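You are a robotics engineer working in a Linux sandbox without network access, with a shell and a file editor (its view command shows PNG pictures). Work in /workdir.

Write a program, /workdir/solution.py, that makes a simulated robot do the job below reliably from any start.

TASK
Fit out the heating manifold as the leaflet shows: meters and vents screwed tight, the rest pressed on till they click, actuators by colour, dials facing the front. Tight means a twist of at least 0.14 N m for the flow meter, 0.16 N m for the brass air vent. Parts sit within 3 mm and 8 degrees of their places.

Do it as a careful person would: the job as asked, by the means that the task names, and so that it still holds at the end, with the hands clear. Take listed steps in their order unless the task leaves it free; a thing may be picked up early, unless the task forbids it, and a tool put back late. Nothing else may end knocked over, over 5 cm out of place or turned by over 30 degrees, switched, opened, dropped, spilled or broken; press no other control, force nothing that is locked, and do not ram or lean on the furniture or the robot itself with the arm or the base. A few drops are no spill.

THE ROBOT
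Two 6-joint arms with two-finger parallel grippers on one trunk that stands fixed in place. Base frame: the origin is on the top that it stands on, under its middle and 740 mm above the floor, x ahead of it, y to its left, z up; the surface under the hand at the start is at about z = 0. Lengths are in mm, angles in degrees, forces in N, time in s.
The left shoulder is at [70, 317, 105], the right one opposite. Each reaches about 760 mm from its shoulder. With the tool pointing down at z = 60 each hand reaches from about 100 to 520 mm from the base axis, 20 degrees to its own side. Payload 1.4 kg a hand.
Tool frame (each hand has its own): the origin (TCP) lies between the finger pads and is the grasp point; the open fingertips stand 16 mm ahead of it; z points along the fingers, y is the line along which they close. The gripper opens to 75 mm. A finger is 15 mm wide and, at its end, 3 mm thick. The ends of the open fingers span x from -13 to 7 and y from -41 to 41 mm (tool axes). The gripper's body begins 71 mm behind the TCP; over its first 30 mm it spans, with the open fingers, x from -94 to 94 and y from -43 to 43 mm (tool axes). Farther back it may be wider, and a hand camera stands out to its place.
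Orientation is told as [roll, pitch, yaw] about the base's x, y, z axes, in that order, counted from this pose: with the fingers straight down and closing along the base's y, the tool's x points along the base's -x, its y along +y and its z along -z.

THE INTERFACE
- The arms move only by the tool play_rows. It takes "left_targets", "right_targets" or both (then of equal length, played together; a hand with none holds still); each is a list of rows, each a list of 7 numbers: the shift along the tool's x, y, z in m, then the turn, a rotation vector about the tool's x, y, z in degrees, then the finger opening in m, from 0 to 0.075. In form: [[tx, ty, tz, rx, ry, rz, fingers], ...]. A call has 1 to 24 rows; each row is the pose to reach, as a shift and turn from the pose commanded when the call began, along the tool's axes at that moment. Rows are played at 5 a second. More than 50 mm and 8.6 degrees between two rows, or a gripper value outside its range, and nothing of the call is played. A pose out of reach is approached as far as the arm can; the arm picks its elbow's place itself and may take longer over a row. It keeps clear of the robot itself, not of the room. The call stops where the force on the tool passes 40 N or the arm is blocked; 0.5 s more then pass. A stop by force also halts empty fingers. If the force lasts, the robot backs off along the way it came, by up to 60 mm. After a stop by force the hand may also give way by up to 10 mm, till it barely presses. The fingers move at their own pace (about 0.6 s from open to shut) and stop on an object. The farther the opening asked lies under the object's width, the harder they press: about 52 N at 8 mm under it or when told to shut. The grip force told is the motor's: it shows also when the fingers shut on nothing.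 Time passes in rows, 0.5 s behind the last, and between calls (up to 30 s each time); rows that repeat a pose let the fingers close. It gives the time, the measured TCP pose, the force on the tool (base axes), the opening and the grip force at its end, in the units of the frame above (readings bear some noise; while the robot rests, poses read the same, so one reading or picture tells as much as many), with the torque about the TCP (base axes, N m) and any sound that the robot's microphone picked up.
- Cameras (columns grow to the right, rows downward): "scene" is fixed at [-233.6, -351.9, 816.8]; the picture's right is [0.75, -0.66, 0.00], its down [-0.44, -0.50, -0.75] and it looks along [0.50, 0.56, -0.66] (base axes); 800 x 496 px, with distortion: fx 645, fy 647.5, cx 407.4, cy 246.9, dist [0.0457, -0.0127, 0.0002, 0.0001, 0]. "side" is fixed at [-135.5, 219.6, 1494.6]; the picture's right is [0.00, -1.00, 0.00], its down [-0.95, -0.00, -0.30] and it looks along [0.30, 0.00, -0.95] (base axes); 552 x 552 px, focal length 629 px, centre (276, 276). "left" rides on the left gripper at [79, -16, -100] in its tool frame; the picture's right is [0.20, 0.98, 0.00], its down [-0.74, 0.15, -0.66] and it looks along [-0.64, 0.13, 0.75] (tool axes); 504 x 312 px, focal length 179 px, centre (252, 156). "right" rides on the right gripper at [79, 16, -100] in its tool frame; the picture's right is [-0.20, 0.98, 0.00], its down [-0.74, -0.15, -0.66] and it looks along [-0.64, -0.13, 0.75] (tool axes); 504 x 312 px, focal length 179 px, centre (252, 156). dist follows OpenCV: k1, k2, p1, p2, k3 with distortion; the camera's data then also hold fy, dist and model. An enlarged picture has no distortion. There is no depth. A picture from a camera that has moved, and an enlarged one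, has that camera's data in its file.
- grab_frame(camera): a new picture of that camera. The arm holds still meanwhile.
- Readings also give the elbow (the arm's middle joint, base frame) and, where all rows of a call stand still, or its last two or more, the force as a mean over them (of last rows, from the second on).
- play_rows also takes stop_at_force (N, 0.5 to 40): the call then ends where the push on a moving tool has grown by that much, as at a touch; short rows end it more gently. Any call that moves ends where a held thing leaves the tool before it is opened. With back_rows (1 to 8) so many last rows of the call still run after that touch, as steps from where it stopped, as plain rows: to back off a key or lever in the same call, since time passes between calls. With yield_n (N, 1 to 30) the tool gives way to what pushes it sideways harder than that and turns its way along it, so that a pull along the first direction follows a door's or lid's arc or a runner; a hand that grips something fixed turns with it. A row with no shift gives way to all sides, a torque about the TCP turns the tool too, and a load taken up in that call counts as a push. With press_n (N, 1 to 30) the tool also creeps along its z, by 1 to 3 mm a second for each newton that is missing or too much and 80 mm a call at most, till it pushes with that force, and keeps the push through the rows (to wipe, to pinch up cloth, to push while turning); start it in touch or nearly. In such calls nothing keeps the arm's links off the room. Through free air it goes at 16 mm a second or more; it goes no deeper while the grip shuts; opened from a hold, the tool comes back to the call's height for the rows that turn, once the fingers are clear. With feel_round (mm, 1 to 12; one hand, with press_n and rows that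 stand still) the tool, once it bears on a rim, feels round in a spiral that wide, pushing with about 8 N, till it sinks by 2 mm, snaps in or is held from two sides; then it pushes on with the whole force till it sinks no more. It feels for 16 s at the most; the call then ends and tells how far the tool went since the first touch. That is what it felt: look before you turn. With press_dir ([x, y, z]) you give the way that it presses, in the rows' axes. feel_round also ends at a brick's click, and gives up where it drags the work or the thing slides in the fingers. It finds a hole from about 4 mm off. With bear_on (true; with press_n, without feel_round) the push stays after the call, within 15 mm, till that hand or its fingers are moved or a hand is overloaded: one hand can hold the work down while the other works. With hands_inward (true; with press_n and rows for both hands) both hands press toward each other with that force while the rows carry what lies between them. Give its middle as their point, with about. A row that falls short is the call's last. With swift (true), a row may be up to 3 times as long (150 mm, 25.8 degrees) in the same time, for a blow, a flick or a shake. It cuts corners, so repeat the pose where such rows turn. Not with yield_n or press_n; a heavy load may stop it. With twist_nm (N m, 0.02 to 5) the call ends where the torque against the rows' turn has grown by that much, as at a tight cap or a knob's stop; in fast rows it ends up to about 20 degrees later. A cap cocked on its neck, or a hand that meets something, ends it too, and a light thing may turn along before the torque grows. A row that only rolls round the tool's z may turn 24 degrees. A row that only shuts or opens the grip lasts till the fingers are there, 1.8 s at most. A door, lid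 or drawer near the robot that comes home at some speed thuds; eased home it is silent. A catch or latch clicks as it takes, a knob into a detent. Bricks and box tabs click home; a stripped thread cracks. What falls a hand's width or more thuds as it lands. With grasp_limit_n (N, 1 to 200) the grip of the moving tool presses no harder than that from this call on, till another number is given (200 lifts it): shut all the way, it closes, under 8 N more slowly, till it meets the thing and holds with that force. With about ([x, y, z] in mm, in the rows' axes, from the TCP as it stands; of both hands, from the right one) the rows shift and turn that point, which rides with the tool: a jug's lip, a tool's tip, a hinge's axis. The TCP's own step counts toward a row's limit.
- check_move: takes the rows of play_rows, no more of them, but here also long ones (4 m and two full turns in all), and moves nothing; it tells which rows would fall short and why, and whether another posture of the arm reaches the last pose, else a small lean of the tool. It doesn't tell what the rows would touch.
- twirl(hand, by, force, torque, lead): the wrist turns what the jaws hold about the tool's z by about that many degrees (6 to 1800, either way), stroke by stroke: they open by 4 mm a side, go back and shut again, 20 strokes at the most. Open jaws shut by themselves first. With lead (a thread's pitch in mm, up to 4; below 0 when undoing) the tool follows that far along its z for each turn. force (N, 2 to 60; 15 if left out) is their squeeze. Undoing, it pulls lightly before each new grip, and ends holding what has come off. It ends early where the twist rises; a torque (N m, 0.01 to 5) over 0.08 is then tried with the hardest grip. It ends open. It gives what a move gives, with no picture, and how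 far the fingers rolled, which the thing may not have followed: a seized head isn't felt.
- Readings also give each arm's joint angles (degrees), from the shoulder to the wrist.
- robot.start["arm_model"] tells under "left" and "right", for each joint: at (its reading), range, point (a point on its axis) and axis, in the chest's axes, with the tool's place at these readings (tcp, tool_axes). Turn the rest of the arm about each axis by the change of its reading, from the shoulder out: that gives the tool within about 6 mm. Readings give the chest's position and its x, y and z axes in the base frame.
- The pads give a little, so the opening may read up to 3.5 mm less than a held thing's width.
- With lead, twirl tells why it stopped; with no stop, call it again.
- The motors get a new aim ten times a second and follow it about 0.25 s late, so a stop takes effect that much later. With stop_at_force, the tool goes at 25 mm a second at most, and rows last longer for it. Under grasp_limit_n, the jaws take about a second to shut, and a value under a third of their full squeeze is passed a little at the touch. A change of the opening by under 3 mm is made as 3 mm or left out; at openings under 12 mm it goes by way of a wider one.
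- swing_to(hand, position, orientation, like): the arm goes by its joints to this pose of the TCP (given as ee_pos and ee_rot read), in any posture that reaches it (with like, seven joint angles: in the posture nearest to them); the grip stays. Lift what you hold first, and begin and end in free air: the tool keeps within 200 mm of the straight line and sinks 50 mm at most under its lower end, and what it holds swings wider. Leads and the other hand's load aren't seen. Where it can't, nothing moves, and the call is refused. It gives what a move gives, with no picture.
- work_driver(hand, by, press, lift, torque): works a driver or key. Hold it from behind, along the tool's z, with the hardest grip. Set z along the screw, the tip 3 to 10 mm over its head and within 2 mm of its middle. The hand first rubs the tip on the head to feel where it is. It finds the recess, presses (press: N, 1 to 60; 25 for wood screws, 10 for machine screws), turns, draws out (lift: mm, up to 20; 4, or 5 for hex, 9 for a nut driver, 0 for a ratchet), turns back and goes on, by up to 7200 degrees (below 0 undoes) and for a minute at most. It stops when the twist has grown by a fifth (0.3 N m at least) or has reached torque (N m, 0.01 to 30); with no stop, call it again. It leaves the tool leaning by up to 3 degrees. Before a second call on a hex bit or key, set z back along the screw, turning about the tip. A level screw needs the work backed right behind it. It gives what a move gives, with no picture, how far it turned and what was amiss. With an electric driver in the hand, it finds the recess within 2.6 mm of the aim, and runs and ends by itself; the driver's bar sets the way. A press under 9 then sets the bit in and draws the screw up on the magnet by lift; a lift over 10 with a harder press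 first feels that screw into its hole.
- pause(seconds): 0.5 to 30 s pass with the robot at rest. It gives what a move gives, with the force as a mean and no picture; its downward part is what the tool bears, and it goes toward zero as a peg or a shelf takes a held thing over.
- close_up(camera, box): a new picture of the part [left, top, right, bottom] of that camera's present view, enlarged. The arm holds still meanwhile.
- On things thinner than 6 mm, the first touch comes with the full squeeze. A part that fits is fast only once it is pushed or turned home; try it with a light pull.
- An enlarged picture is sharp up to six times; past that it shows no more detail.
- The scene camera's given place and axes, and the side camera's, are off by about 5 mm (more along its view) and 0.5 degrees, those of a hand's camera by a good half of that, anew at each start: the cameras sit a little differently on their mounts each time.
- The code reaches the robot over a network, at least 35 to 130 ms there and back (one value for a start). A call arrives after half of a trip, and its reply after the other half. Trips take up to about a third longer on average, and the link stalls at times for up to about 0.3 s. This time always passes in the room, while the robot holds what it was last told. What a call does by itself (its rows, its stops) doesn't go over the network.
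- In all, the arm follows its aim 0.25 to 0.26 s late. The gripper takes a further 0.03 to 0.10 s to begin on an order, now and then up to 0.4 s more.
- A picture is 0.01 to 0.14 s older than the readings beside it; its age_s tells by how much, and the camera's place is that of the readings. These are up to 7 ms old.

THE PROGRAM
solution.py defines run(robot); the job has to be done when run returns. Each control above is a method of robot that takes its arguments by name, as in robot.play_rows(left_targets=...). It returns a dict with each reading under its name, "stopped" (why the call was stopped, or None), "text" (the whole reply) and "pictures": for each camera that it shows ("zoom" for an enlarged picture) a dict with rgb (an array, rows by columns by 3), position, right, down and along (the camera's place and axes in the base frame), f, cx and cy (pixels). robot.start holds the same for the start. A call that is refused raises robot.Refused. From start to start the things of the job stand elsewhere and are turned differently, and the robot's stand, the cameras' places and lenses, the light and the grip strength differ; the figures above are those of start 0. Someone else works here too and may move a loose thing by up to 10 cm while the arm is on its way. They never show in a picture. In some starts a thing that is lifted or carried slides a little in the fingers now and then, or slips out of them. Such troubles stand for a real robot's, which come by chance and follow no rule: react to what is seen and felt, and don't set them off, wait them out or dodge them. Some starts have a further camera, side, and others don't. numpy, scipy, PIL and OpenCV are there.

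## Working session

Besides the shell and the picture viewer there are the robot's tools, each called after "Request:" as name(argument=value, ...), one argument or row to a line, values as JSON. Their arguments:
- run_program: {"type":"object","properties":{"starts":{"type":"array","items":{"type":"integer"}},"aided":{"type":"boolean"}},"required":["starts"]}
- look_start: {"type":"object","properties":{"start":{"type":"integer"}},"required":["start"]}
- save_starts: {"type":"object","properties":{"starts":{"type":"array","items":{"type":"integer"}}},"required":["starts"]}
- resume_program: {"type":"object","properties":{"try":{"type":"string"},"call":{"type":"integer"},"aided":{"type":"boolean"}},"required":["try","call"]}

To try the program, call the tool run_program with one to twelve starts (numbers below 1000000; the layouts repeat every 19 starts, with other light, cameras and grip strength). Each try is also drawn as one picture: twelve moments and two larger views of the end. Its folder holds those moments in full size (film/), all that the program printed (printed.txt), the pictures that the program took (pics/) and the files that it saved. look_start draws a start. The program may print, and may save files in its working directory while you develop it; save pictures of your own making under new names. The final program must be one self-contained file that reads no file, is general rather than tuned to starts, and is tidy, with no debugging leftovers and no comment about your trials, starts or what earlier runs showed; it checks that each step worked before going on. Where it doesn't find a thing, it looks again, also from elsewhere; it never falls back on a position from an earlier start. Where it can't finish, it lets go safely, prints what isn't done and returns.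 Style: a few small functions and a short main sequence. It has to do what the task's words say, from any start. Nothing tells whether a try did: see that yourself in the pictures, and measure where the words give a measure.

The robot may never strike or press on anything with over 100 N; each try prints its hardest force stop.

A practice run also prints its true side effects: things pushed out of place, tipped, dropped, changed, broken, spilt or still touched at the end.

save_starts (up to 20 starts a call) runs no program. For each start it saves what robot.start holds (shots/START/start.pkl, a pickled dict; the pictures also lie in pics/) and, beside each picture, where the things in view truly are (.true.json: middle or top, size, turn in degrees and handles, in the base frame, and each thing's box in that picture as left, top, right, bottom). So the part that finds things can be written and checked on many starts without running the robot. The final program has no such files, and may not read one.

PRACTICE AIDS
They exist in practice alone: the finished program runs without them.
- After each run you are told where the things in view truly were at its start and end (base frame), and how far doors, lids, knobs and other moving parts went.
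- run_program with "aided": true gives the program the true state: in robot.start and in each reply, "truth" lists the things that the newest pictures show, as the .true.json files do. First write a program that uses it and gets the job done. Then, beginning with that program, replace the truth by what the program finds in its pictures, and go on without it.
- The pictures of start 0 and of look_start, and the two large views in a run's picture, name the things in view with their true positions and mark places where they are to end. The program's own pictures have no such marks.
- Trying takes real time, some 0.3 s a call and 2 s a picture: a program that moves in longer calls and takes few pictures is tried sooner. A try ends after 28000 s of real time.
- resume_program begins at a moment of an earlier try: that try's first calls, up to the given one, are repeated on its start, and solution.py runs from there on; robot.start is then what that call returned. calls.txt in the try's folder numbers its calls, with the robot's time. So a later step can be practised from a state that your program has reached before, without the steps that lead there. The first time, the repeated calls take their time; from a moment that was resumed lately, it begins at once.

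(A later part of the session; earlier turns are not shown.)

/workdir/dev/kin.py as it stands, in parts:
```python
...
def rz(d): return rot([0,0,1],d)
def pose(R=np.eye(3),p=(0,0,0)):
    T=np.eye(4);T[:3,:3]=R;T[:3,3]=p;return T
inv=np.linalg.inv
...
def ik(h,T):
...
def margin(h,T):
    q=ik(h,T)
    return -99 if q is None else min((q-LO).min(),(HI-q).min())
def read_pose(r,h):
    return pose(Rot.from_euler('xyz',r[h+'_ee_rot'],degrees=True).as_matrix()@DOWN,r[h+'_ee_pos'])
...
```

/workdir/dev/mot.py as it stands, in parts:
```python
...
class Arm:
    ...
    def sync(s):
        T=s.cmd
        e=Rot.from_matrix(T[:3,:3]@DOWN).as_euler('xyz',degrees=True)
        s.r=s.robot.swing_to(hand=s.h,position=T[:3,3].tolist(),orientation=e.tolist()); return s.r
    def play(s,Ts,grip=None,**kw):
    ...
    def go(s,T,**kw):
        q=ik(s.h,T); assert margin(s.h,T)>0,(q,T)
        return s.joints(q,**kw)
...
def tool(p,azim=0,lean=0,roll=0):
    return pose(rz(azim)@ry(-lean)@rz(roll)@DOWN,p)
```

```bash
cd /workdir && head -c 600 runs/004_start0/printed.txt; ls runs/004_start0/pics; cat runs/004_start0/calls.txt; cat > dev/mont.py <<'EOF'
import sys,glob
from PIL import Image,ImageDraw
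def mont(files,out,cols=3,w=None):
    ims=[Image.open(f).convert('RGB') for f in files]
    if w: ims=[i.resize((w,int(i.height*w/i.width)),Image.LANCZOS) for i in ims]
    W=max(i.width for i in ims);H=max(i.height for i in ims)
    M=Image.new('RGB',(W*min(cols,len(ims)),H*((len(ims)+cols-1)//cols)))
    for k,(i,f) in enumerate(zip(ims,files)):
        ImageDraw.Draw(i).text((3,3),f.split('/')[-1],fill=(255,255,0))
        M.paste(i,((k%cols)*W,(k//cols)*H))
    M.save(out)
if __name__=='__main__':
    mont(sys.argv[4:],sys.argv[1],int(sys.argv[2]),int(sys.argv[3]) or None)
EOF
python3 dev/mont.py tmp/a.png 3 0 $(ls runs/004_start0/pics/*.png | grep -v 000_ | head -5); python3 dev/mont.py tmp/b.png 3 550 $(ls runs/004_start0/pics/*.png | grep -v 000_ | tail -6)
```

```text
/workdir/runs/004_start0 ['.link', 'solution.py', 'printed.txt', 'pics']
time: 0.8
left_ee_pos: [160.5, 537.1, 153.3]
left_ee_rot: [-0.8, 0.0, 0.6]
left_ft_force: [-0.6, -0.1, -0.3]
left_wrist_torque: [0.03, 0.03, 0.0]
left_width: 75.0
left_grasp_force: 0.0
left_joint angles: [-58.9, 2.1, 0.0, 96.0, 82.5, 89.6, -58.3]
left_elbow: [75.2, 325.8, 368.9]
right_ee_pos: [396.9, -295.8, 119.3]
right_ee_rot: [0.3, 1.9, -0.3]
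right_ft_force: [0.7, -0.6, -0.1]
right_wrist_torque: [0.0, 0.01, -0.04]
right_width: 75.0
right_grasp_force: 0.0
right_joint angles: [0.4, 26.4, 0.0, 73.7, 81.9, 89.7, 0.7]
right000_left.json
000_left.png
000_right.json
000_right.png
000_scene.json
000_scene.png
000_side.json
000_side.png
006_left.json
006_left.png
007_zoom.json
007_zoom.png
009_left.json
009_left.png
010_zoom.json
010_zoom.png
011_zoom.json
011_zoom.png
015_zoom.json
015_zoom.png
016_zoom.json
016_zoom.png
019_zoom.json
019_zoom.png
020_zoom.json
020_zoom.png
023_zoom.json
023_zoom.png
024_zoom.json
024_zoom.png
1 0.8 s swing_to
2 1.6 s swing_to
3 3.7 s play_rows
4 5.9 s play_rows
5 6.0 s grab_frame
6 6.0 s close_up
7 7.2 s play_rows
8 7.2 s grab_frame
9 7.3 s close_up
10 7.4 s close_up
11 7.5 s check_move
12 7.5 s check_move
13 9.3 s play_rows
14 9.3 s close_up
15 9.4 s close_up
16 12.4 s play_rows
17 12.4 s close_up
18 12.5 s close_up
19 17.7 s play_rows
20 17.8 s close_up
21 17.8 s close_up
```

View /workdir/tmp/a.png

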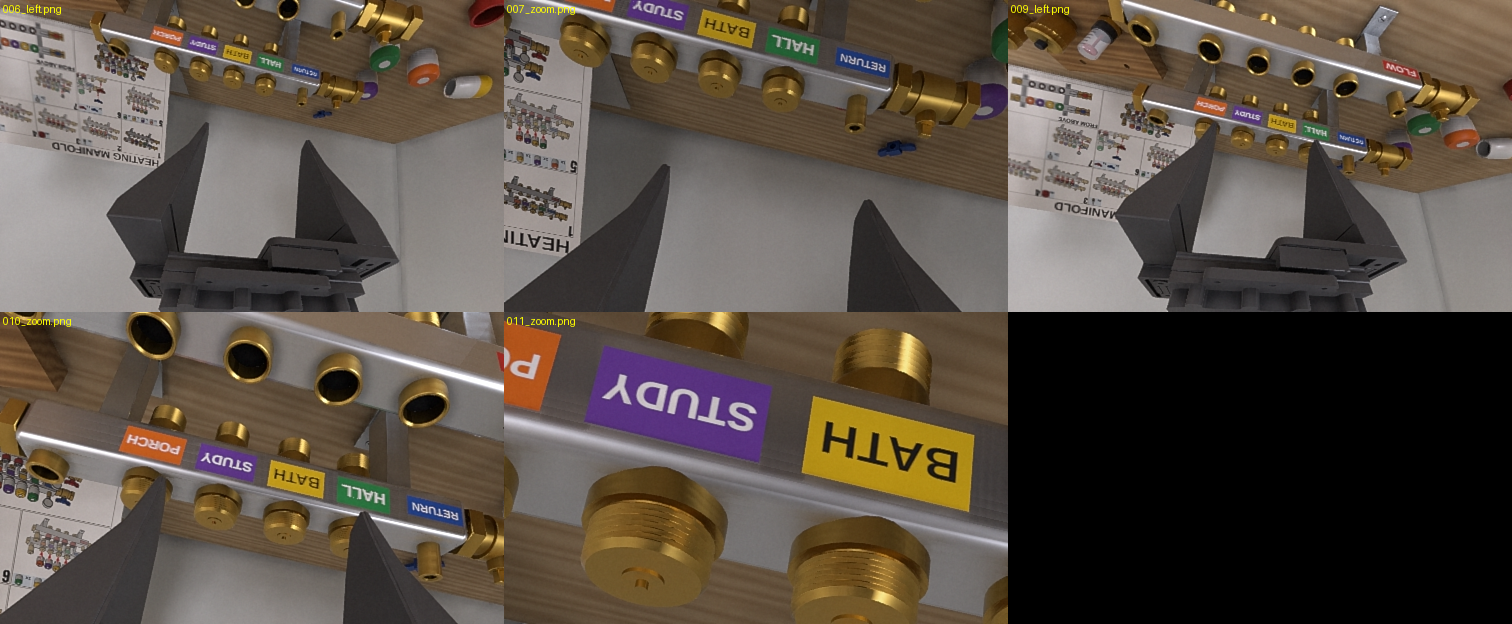

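View /workdir/tmp/b.png

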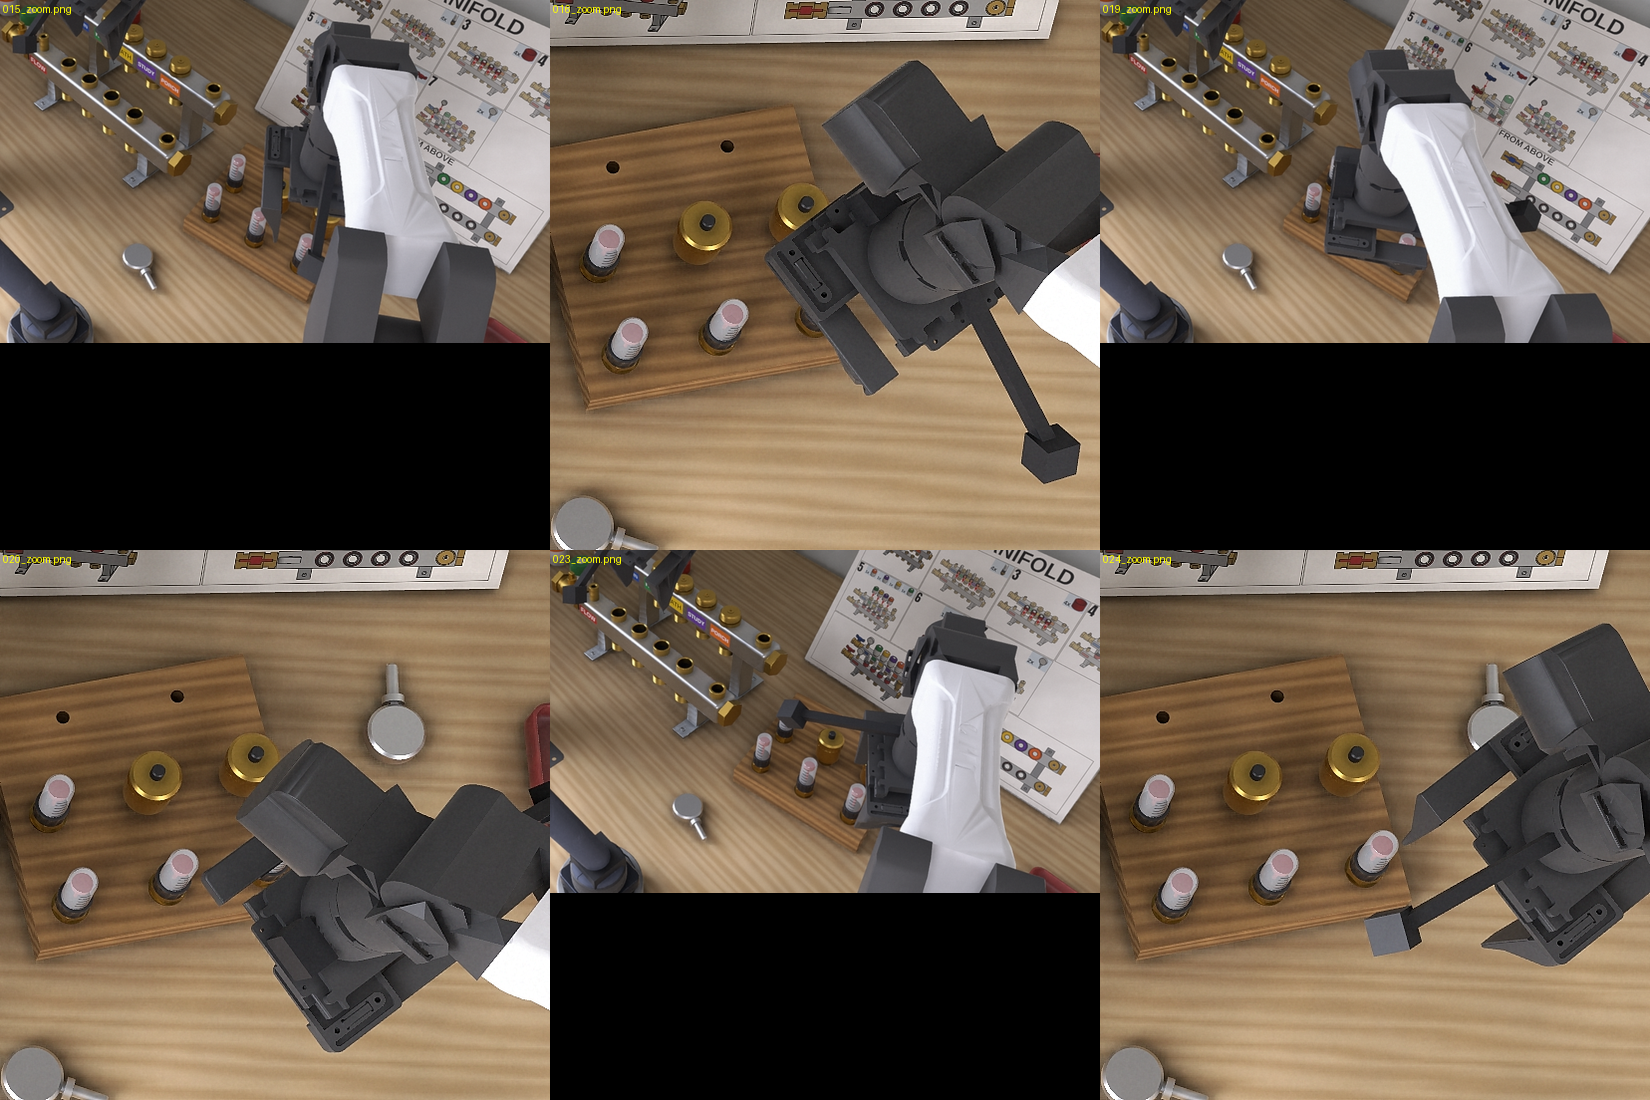

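```bash
cd /workdir && cat >> dev/mot.py <<'EOF'
def cam_T(pic): return pose(np.array([pic['right'],pic['down'],pic['along']]).T,pic['position'])
def hand_cam(robot,h):
    return inv(read_pose(robot.start,h))@cam_T(robot.start['pictures'][h])
def zoom(robot,cam,p,size,arm=None):
    pic=robot.start['pictures'][cam]
    C=cam_T(pic) if arm is None else read_pose(arm.r,cam)@hand_cam(robot,cam)
    x=(inv(C)@[*p,1])[:3];H,W=pic['rgb'].shape[:2]
    u=pic['cx']+pic['f']*x[0]/x[2];v=pic['cy']+pic['f']*x[1]/x[2]
    hh=min(H/2,max(size/2*pic['f']/x[2],H/24));hw=hh*W/H
    u=np.clip(u,hw,W-hw);v=np.clip(v,hh,H-hh)
    return robot.close_up(camera=cam,box=[int(u-hw),int(v-hh),int(u+hw),int(v+hh)])
EOF
cat > solution.py <<'EOF'
import sys,os,time
sys.path.insert(0,'/workdir/dev')
from mot import *
def run(robot):
    L=Arm(robot,'left');R=Arm(robot,'right')
    L.sync();R.sync()
    out=[]
    for roll in (0,90,-90):
        for g in (75,0):
            r=R.go(tool([330,-300,150],0,0,roll) if roll==0 else tool([350,-300,150],0,0,roll),grip=g,hold=0) if False else R.go(tool([330,-300,150],0,0,roll),grip=g)
            R.play([R.cmd]*5)
            r=zoom(robot,'side',[330,-300,200],230);out.append(r)
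            if roll==0:
                out.append(robot.grab_frame(camera='right'))
                out.append(robot.close_up(camera='right',box=[189,100,315,178]))
    pickle.dump(out,open('out.pkl','wb'))
EOF
```

```text
(no output)
```

Request:
run_program(
  starts=[5],
)

```text
start 5: the program ran to its end; ended at 24 s after 24 calls; force stops 0; side effects: none; picture: runs/005_start5/film.png
truly, at the start (base frame, mm): flow meter middle [254.0, -88.0, 53.0], turned -65.0 degrees; flow meter middle [282.0, -147.0, 53.0], turned -65.0 degrees; flow meter middle [310.0, -207.0, 53.0], turned -65.0 degrees; flow meter middle [312.0, -60.0, 53.0], turned -65.0 degrees; red locking collar middle [436.0, 484.0, 11.0], turned 159.0 degrees; red locking collar middle [219.0, 259.0, 11.0], turned 87.0 degrees; red locking collar middle [148.0, 467.0, 11.0], turned -108.0 degrees; red locking collar middle [476.0, 690.0, 11.0], turned 46.0 degrees; brass air vent middle [340.0, -120.0, 52.0], turned -65.0 degrees; brass air vent middle [368.0, -180.0, 52.0], turned -65.0 degrees; green actuator middle [328.0, 525.0, 26.0], turned -60.0 degrees; yellow actuator middle [291.0, 643.0, 26.0], turned -83.0 degrees; purple actuator middle [592.0, 446.0, 21.0], turned 61.0 degrees; orange actuator middle [378.0, 642.0, 26.0], turned -97.0 degrees; red valve handle middle [132.0, 641.0, 9.0], turned -160.0 degrees; blue valve handle middle [497.0, 552.0, 9.0], turned 116.0 degrees
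truly, at the end (base frame, mm): flow meter middle [254.0, -88.0, 53.0], turned -65.0 degrees; flow meter middle [282.0, -147.0, 53.0], turned -65.0 degrees; flow meter middle [310.0, -207.0, 53.0], turned -65.0 degrees; flow meter middle [312.0, -60.0, 53.0], turned -65.0 degrees; red locking collar middle [436.0, 484.0, 11.0], turned 159.0 degrees; red locking collar middle [219.0, 259.0, 11.0], turned 87.0 degrees; red locking collar middle [148.0, 467.0, 11.0], turned -108.0 degrees; red locking collar middle [476.0, 690.0, 11.0], turned 46.0 degrees; brass air vent middle [340.0, -120.0, 52.0], turned -65.0 degrees; brass air vent middle [368.0, -180.0, 52.0], turned -65.0 degrees; green actuator middle [328.0, 525.0, 26.0], turned -60.0 degrees; yellow actuator middle [291.0, 643.0, 26.0], turned -83.0 degrees; purple actuator middle [592.0, 446.0, 21.0], turned 61.0 degrees; orange actuator middle [378.0, 642.0, 26.0], turned -97.0 degrees; red valve handle middle [132.0, 641.0, 9.0], turned -160.0 degrees; blue valve handle middle [497.0, 552.0, 9.0], turned 116.0 degrees
```

```bash
cd /workdir && cat > tmp/g1.py <<'EOF'
import sys,pickle; sys.path.insert(0,'dev')
from mot import *
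import cv2
out=pickle.load(open('runs/005_start5/out.pkl','rb'))
ims=[]
for r in out:
    p=list(r['pictures'].values())[0]
    im=np.ascontiguousarray((255*(p['rgb']/255)**0.6).astype(np.uint8))
    if 'right_ee_pos' in r: T=read_pose(r,'right')
    print(list(r)[:4],im.shape)
    ims.append(im)
H=552
M=np.zeros((H*2+624,552*3,3),np.uint8)
big=[i for i in ims if i.shape[0]==552];small=[i for i in ims if i.shape[0]!=552]
for k,i in enumerate(big): M[(k%2)*552:(k%2+1)*552,(k//2)*552:(k//2+1)*552]=i
for k,i in enumerate(small): M[1104+(k//2)*312:1104+(k//2+1)*312,(k%2)*504:(k%2+1)*504]=i
cv2.imwrite('tmp/a.png',M[...,::-1])
EOF
python3 tmp/g1.py
```

```text
['stopped', 'text', '2.03 times; it has an f, cx and cy of its own', 'pictures'] (552, 552, 3)
['stopped', 'text', 'taken', 'pictures'] (312, 504, 3)
['stopped', 'text', '4.00 times; it has an f, cx and cy of its own', 'pictures'] (312, 504, 3)
['stopped', 'text', '2.03 times; it has an f, cx and cy of its own', 'pictures'] (552, 552, 3)
['stopped', 'text', 'taken', 'pictures'] (312, 504, 3)
['stopped', 'text', '4.00 times; it has an f, cx and cy of its own', 'pictures'] (312, 504, 3)
['stopped', 'text', '2.03 times; it has an f, cx and cy of its own', 'pictures'] (552, 552, 3)
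['stopped', 'text', '2.03 times; it has an f, cx and cy of its own', 'pictures'] (552, 552, 3)
['stopped', 'text', '2.03 times; it has an f, cx and cy of its own', 'pictures'] (552, 552, 3)
['stopped', 'text', '2.03 times; it has an f, cx and cy of its own', 'pictures'] (552, 552, 3)
```

View /workdir/tmp/a.png

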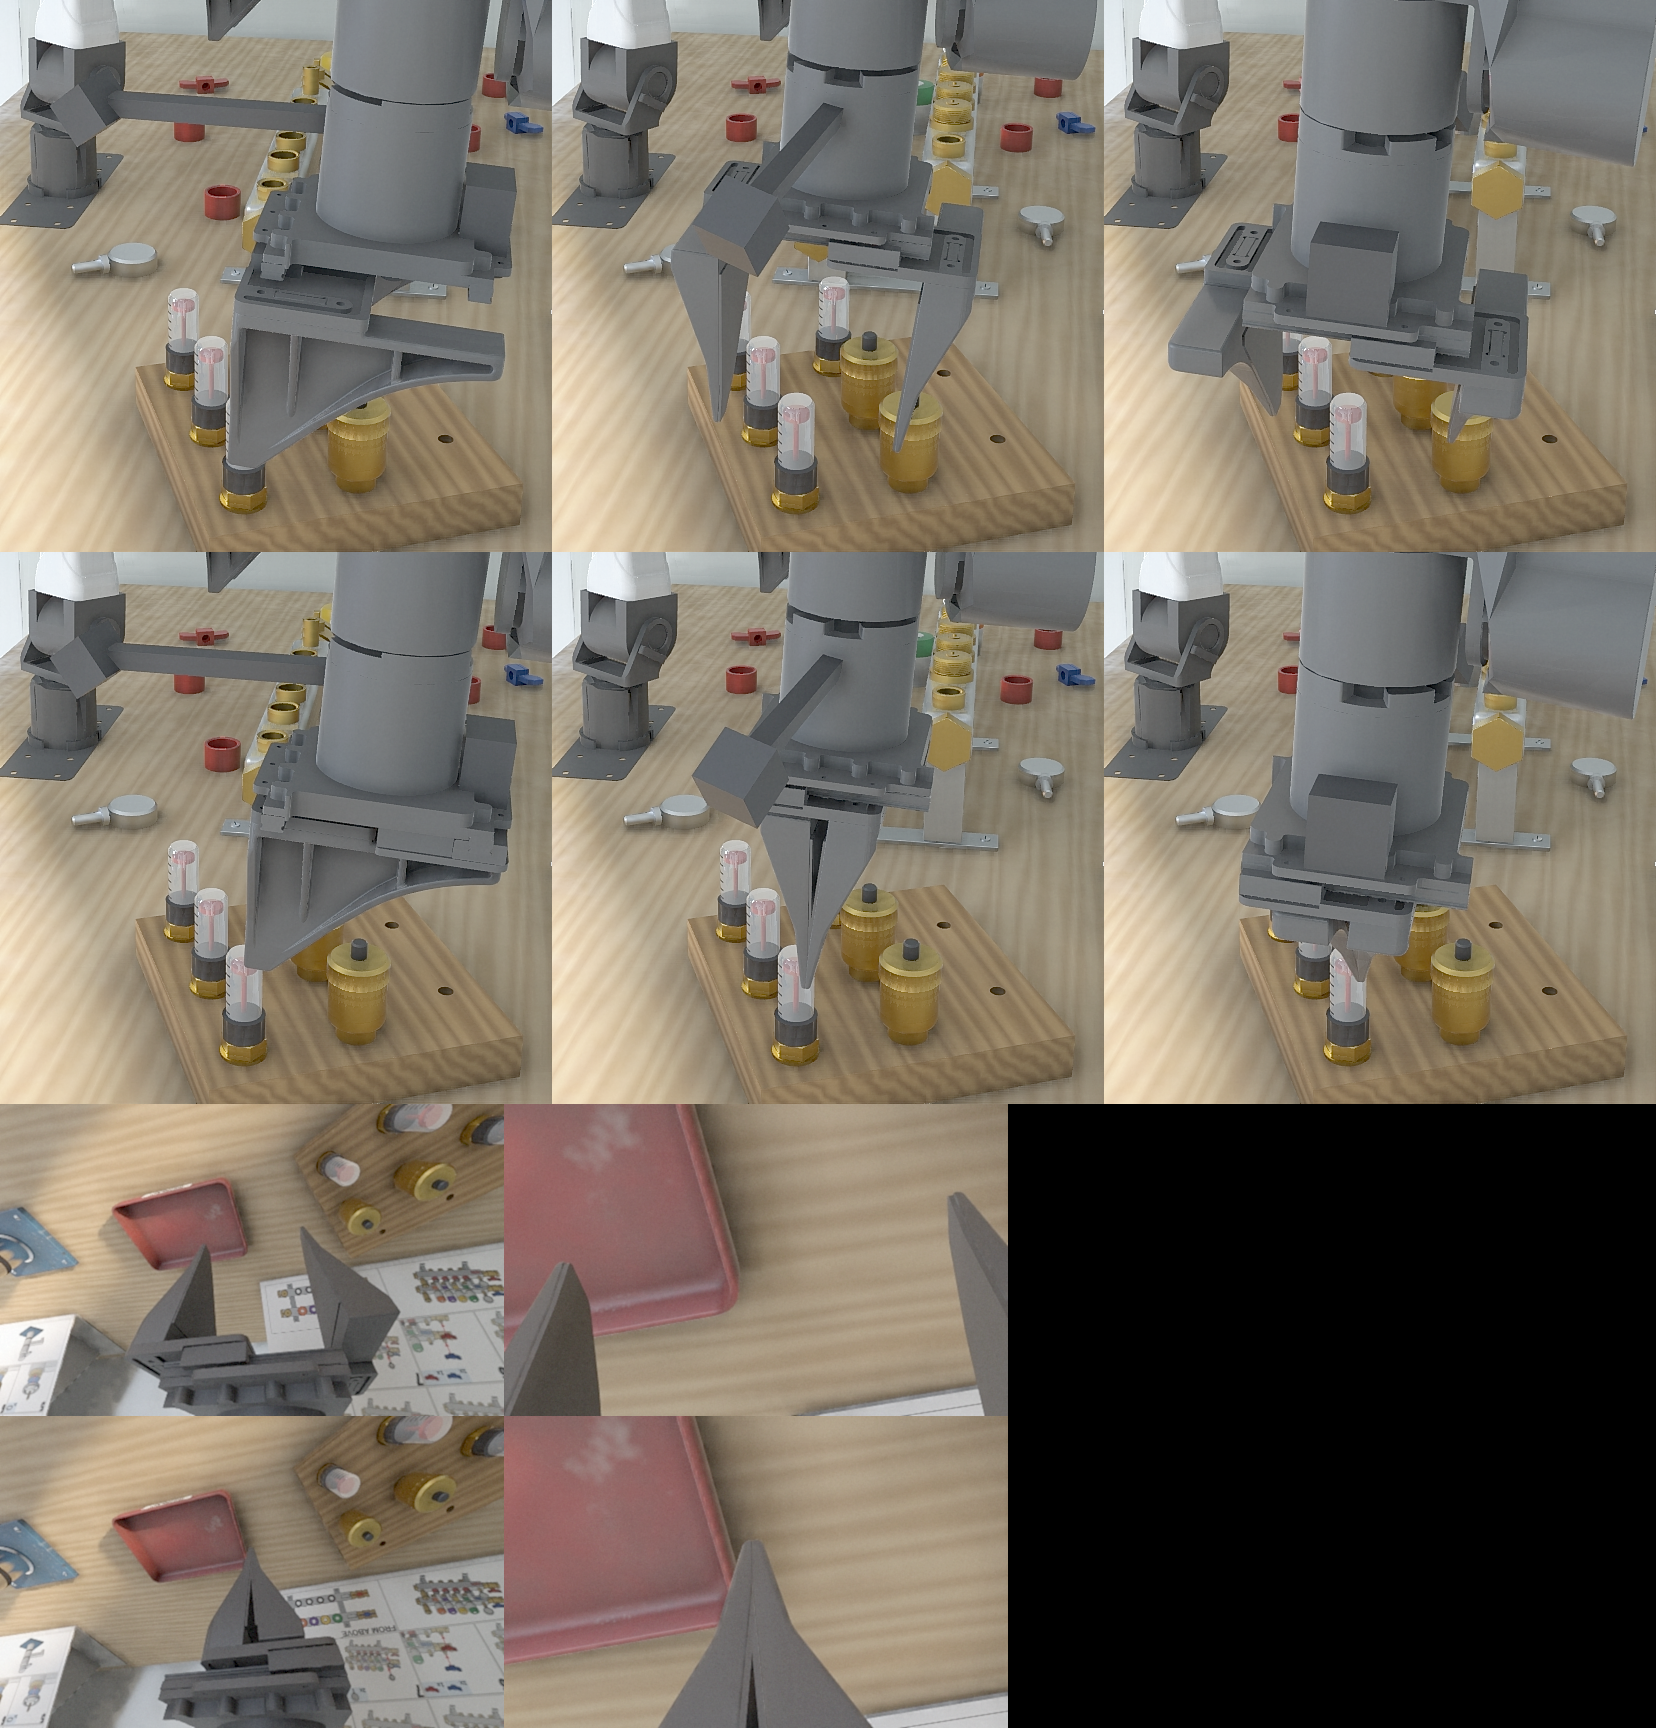

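```bash
cd /workdir && cat >> dev/mot.py <<'EOF'
def aim(robot,h,p,dist,azim,elev):
    """tool pose whose camera looks at p from dist, at elev degrees above horizontal, a bit ahead of the fingers"""
    lean=90-elev-41+20
    T=tool([0,0,0],azim,lean)
    c=(T@hand_cam(robot,h))[:3,3]
    d=rz(azim)@[np.cos(np.radians(elev)),0,-np.sin(np.radians(elev))]
    T[:3,3]=np.array(p)-d*dist-c
    return T
EOF
cat > solution.py <<'EOF'
import sys,os,time
sys.path.insert(0,'/workdir/dev')
from mot import *
def run(robot):
    L=Arm(robot,'left');R=Arm(robot,'right')
    L.sync();R.sync()
    out=[]
    def shot(A,T,pts,size,name):
        print(name,T[:3,3].round(),ik(A.h,T))
        if margin(A.h,T)<1: print('  skip');return
        A.go(T,grip=75);st=A.r
        pics=[robot.grab_frame(camera=A.h)['pictures'][A.h]]
        for p in pts: pics.append(zoom(robot,A.h,p,size,A)['pictures']['zoom'])
        out.append(dict(name=name,h=A.h,r={k:v for k,v in st.items() if k!='pictures'},pics=pics,cmd=A.cmd))
    shot(L,tool([150,530,80],55,0),[[143,505,9]],90,'handle')
    shot(L,tool([150,540,60],80,15),[[143,505,9]],90,'handle')
    shot(L,tool([210,540,60],45,30),[[272,581,11]],80,'collar')
    shot(L,tool([290,590,90],50,0),[[272,581,11]],80,'collar')
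    shot(L,tool([300,600,90],40,20),[[365,592,26],[382,718,21],[354,503,26]],90,'act')
    shot(L,tool([370,660,100],50,25),[[382,718,21]],90,'act')
    shot(L,tool([300,560,200],50,25),[],90,'up')
    mp=[[277,430,100],[277,372,110],[277,312,100],[277,237,100],[277,163,100],[277,98,100],[366,430,135],[366,372,145],[366,312,135],[366,237,135],[366,163,135],[366,98,135]]
    shot(L,tool([270,400,200],15,20),mp[:3]+mp[6:9],110,'man')
    shot(L,tool([250,280,190],0,10),mp[1:5]+mp[7:11],110,'man')
    shot(L,tool([260,140,190],-35,15),mp[3:6]+mp[9:],110,'man')
    shot(L,tool([270,150,200],-25,50),mp[3:6]+mp[9:],110,'man')
    shot(L,tool([290,400,200],15,50),mp[:3]+mp[6:9],110,'man')
    shot(L,tool([350,380,220],15,35),mp[6:9],110,'man')
    shot(R,tool([400,-240,70],10,10),[[430,-225,8]],100,'dial')
    shot(R,tool([370,-260,45],10,35),[[430,-225,8]],100,'dial')
    shot(R,tool([270,-200,120],35,15),[[299,-134,53],[362,-122,52]],100,'rack')
    shot(R,tool([250,-190,70],35,42),[[299,-134,53],[362,-122,52],[287,-70,53]],100,'rack')
    pickle.dump(out,open('out.pkl','wb'))
EOF
```

```text
(no output)
```

Request:
run_program(
  starts=[0],
)

```text
start 0: the program ran to its end; ended at 30 s after 86 calls; force stops 0; side effects: none; picture: runs/006_start0/film.png
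truly, at the start (base frame, mm): flow meter middle [274.0, -5.0, 53.0], turned -79.0 degrees; flow meter middle [287.0, -70.0, 53.0], turned -79.0 degrees; flow meter middle [299.0, -134.0, 53.0], turned -79.0 degrees; flow meter middle [336.0, 7.0, 53.0], turned -79.0 degrees; red locking collar middle [272.0, 581.0, 11.0], turned 39.0 degrees; red locking collar middle [69.0, 483.0, 11.0], turned -146.0 degrees; red locking collar middle [278.0, 741.0, 11.0], turned 90.0 degrees; red locking collar middle [521.0, 413.0, 11.0], turned 2.0 degrees; brass air vent middle [349.0, -57.0, 52.0], turned -79.0 degrees; brass air vent middle [362.0, -122.0, 52.0], turned -79.0 degrees; green actuator middle [354.0, 503.0, 26.0], turned -101.0 degrees; yellow actuator middle [382.0, 718.0, 21.0], turned 117.0 degrees; purple actuator middle [436.0, 539.0, 26.0], turned -75.0 degrees; orange actuator middle [365.0, 592.0, 26.0], turned -108.0 degrees; red valve handle middle [143.0, 505.0, 9.0], turned -176.0 degrees; blue valve handle middle [621.0, 540.0, 9.0], turned 140.0 degrees
truly, at the end (base frame, mm): flow meter middle [274.0, -5.0, 53.0], turned -79.0 degrees; flow meter middle [287.0, -70.0, 53.0], turned -79.0 degrees; flow meter middle [299.0, -134.0, 53.0], turned -79.0 degrees; flow meter middle [336.0, 7.0, 53.0], turned -79.0 degrees; red locking collar middle [272.0, 581.0, 11.0], turned 39.0 degrees; red locking collar middle [69.0, 483.0, 11.0], turned -146.0 degrees; red locking collar middle [278.0, 741.0, 11.0], turned 90.0 degrees; red locking collar middle [521.0, 413.0, 11.0], turned 2.0 degrees; brass air vent middle [349.0, -57.0, 52.0], turned -79.0 degrees; brass air vent middle [362.0, -122.0, 52.0], turned -79.0 degrees; green actuator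 middle [354.0, 503.0, 26.0], turned -101.0 degrees; yellow actuator middle [382.0, 718.0, 21.0], turned 117.0 degrees; purple actuator middle [436.0, 539.0, 26.0], turned -75.0 degrees; orange actuator middle [365.0, 592.0, 26.0], turned -108.0 degrees; red valve handle middle [143.0, 505.0, 9.0], turned -176.0 degrees; blue valve handle middle [621.0, 540.0, 9.0], turned 140.0 degrees
handle [150. 530.  80.] [-66.57997511   4.83489066 109.840511    65.32459834  90.
 -11.57997511]
handle [150. 540.  60.] [-69.42175983  -5.87824287 124.344453    46.77749929  92.72334791
  10.22553   ]
collar [210. 540.  60.] [-60.42004938 -12.7936628  133.08429968  30.61049187  82.36009391
 -13.43445665]
collar [290. 590.  90.] [-51.41388515  32.51215765  70.64104949  76.84679286  90.
  -1.41388515]
act [300. 600.  90.] [-51.81443987  16.14444321  93.88921793  50.35739814  85.98451126
 -11.1202462 ]
act [370. 660. 100.] [-49.21783845  32.36079737  69.49550778  53.14573971  90.33054732
   0.70888697]
up [300. 560. 200.] [-47.03604031   6.44404959  81.42583041  67.15948451  91.25216455
   2.68668762]
man [270. 400. 200.] [-26.20694748 -14.60701224  99.74627305  75.21265504  86.18858201
 -10.54671794]
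man [250. 280. 190.] [  5.58698858 -15.01719375 101.6428941   83.4208521   90.96867979
   5.50263461]
man [260. 140. 190.] [38.6675479  -5.87254994 94.48965267 76.4122366  90.94862649  3.54290313]
man [270. 150. 200.] [ 41.97568976 -36.1977782  123.52476161  43.93432996 102.92402766
  11.10162809]
man [290. 400. 200.] [-28.97490061 -38.10871517 124.26772655  44.6907361   79.33902529
  -9.08837162]
man [350. 380. 220.] [-15.52590069 -13.17242239  98.43567287  59.73788353  89.6983586
  -0.43079661]
dial [ 400. -240.   70.] [1.00076592e+01 1.72487582e+01 9.62897836e+01 5.64614583e+01
 9.00013300e+01 7.54279535e-03]
dial [ 370. -260.   45.] [  6.73231646  -8.98793418 135.77053107  18.26119541  88.12641572
  -2.67768442]
rack [ 270. -200.  120.] [ 25.44122018 -12.93167341 116.40584453  61.72489031  87.53670744
  -9.238785  ]
rack [ 250. -190.   70.] [ 27.3308348  -42.76362813 151.20397442  29.81552368  84.87681246
  -5.71455865]
```

```bash
cd /workdir && cat > dev/show.py <<'EOF'
import numpy as np,cv2
def sheet(ims,out,cols=3,flip=False,gamma=0.8,scale=1,labels=None):
    H=max(i.shape[0] for i in ims);W=max(i.shape[1] for i in ims)
    M=np.zeros((H*((len(ims)+cols-1)//cols),W*min(cols,len(ims)),3),np.uint8)
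    for k,i in enumerate(ims):
        if i.ndim==2: i=np.dstack([i]*3)
        i=(255*(np.clip(i,0,255)/255)**gamma).astype(np.uint8)
        if flip: i=i[::-1,::-1]
        i=np.ascontiguousarray(i)
        cv2.putText(i,str(labels[k] if labels else k),(3,14),0,0.5,(255,255,0))
        M[(k//cols)*H:(k//cols)*H+i.shape[0],(k%cols)*W:(k%cols)*W+i.shape[1]]=i
    if scale!=1: M=cv2.resize(M,None,fx=scale,fy=scale,interpolation=cv2.INTER_AREA if scale<1 else cv2.INTER_CUBIC)
    cv2.imwrite(out,M[...,::-1])
EOF
python3 -c "
import sys,pickle; sys.path.insert(0,'dev')
from show import *
out=pickle.load(open('runs/006_start0/out.pkl','rb'))
sheet([p['rgb'] for o in out if o['name'] not in('man',) for p in o['pics'][1:]],'tmp/a.png',3,True)
sheet([p['rgb'] for o in out if o['name'] in('man',) for p in o['pics'][1:]][20:],'tmp/b.png',3,True)
"
```

```text
(no output)
```

View /workdir/tmp/a.png

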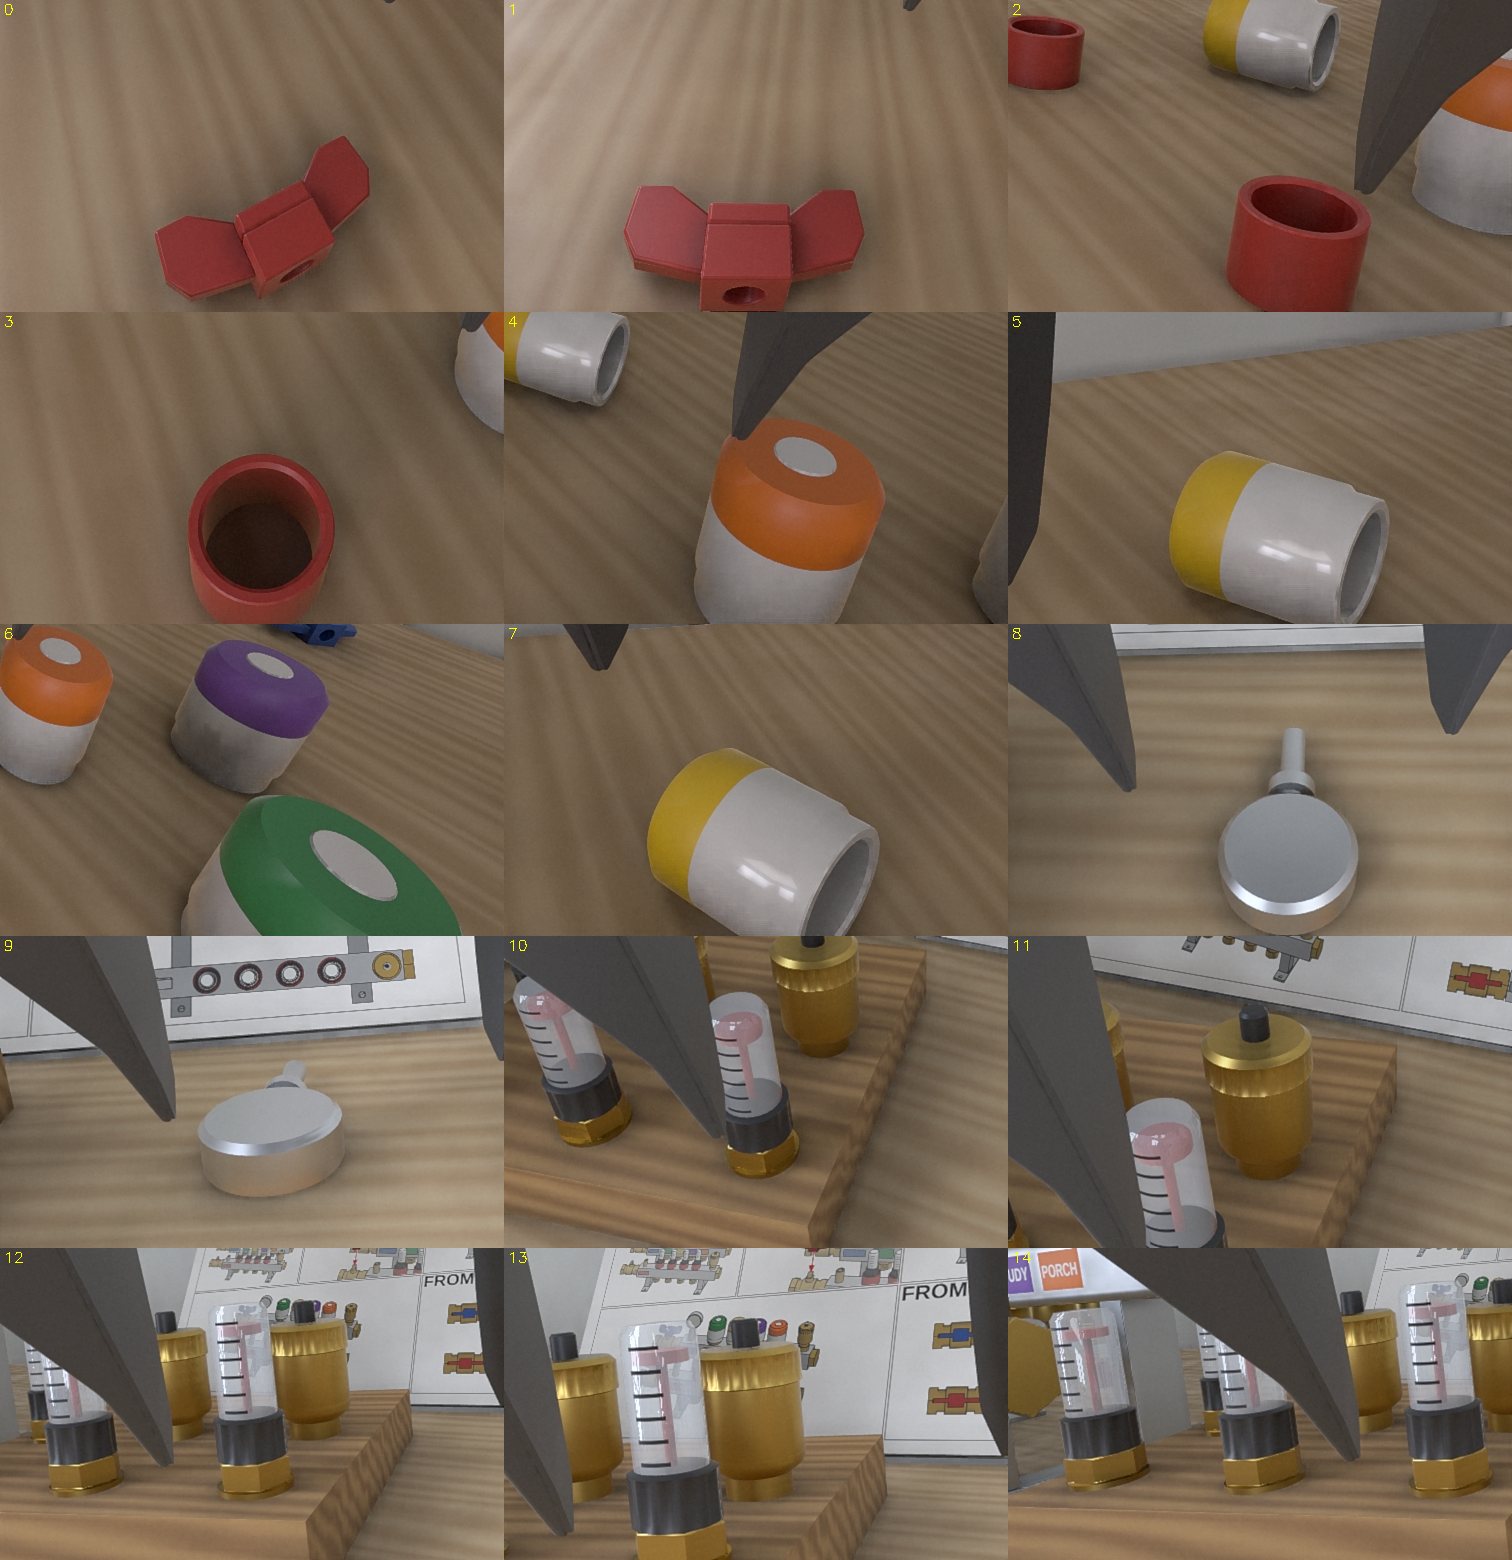

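View /workdir/tmp/b.png

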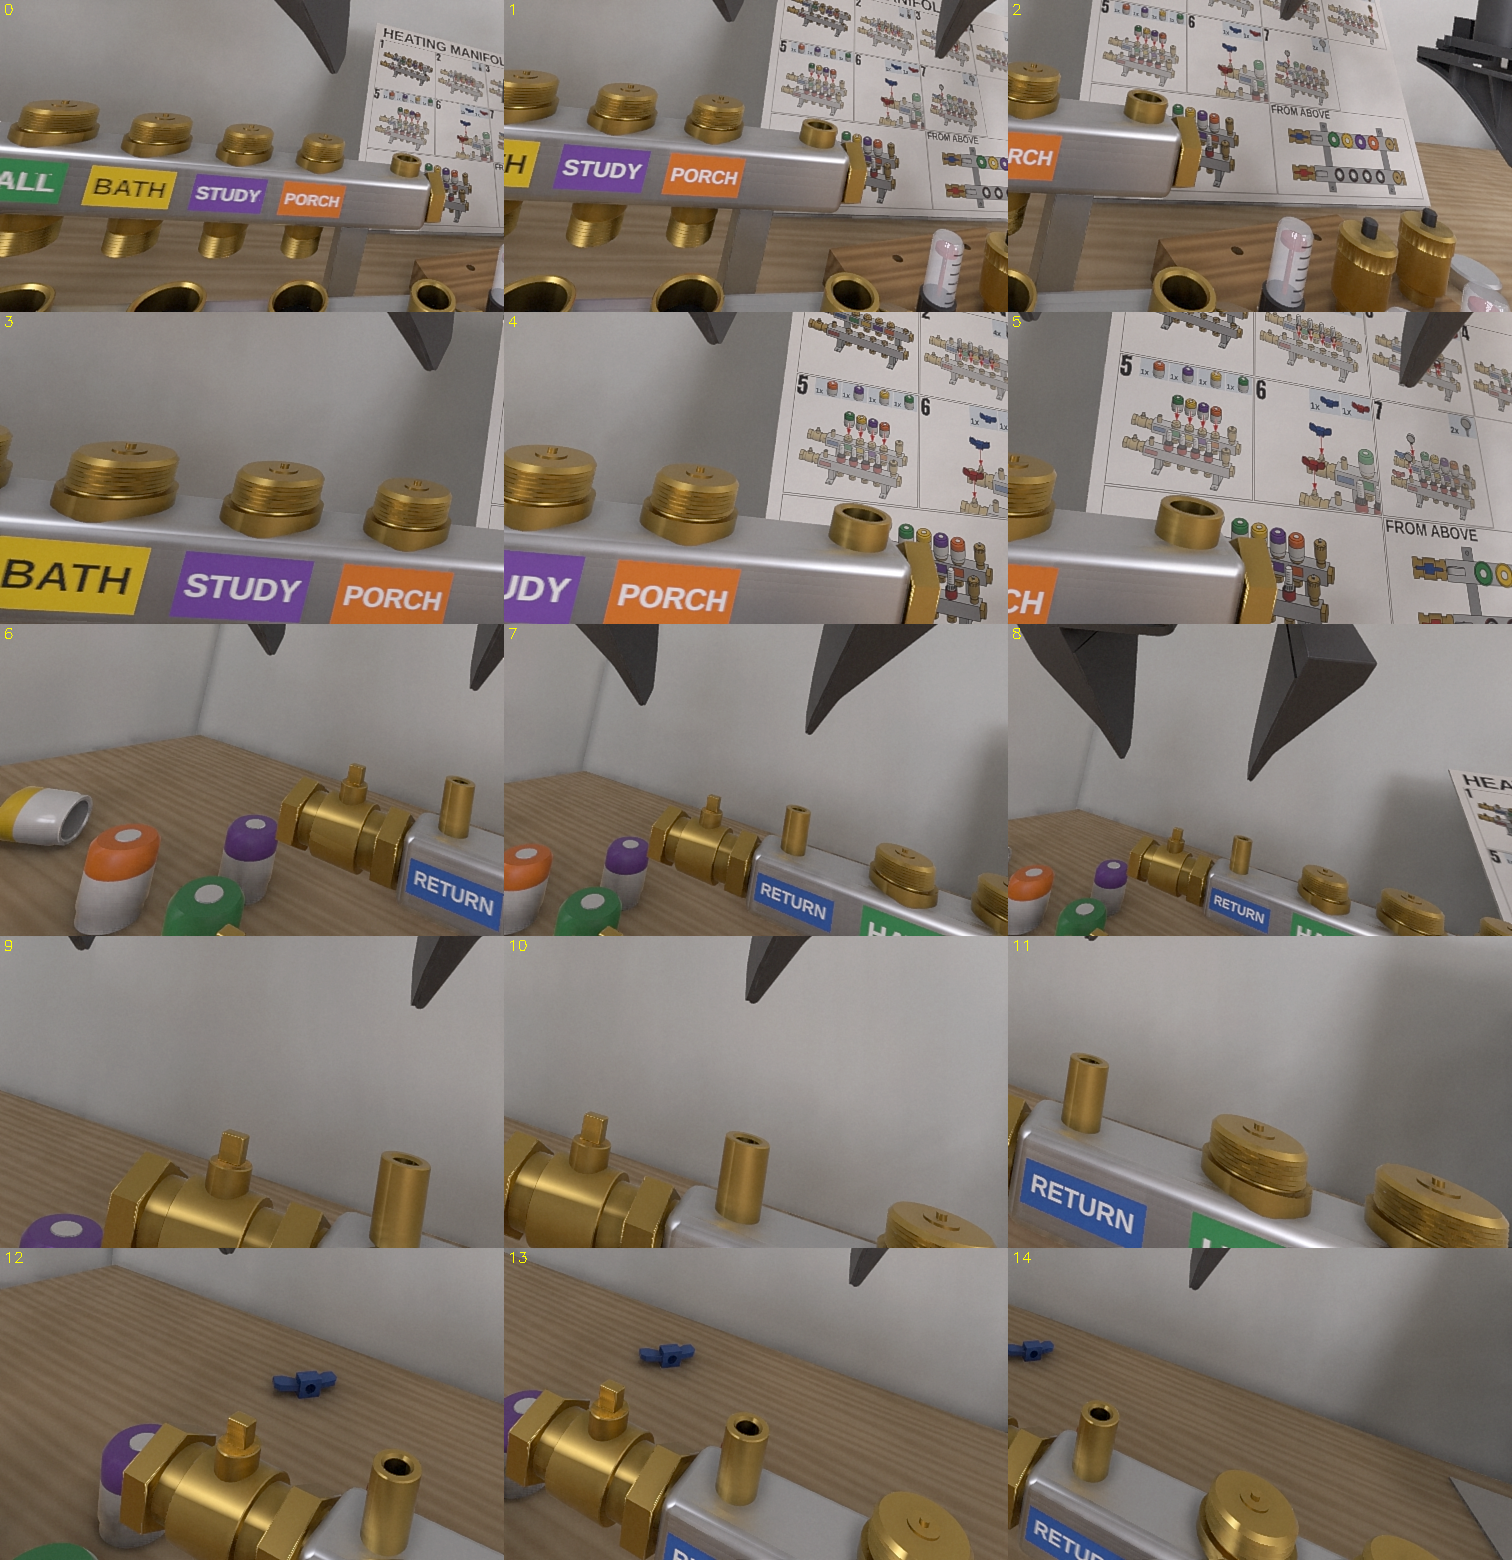

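```bash
cd /workdir && python3 -c "
import sys,pickle; sys.path.insert(0,'dev')
from show import *
out=pickle.load(open('runs/006_start0/out.pkl','rb'))
sheet([o['pics'][0]['rgb'] for o in out if o['name'] in('man',)],'tmp/a.png',2,False,scale=1.6)
sheet([p['rgb'] for o in out if o['name'] in('man',) for p in o['pics'][1:]][:12],'tmp/b.png',3,True)
"
```

```text
(no output)
```

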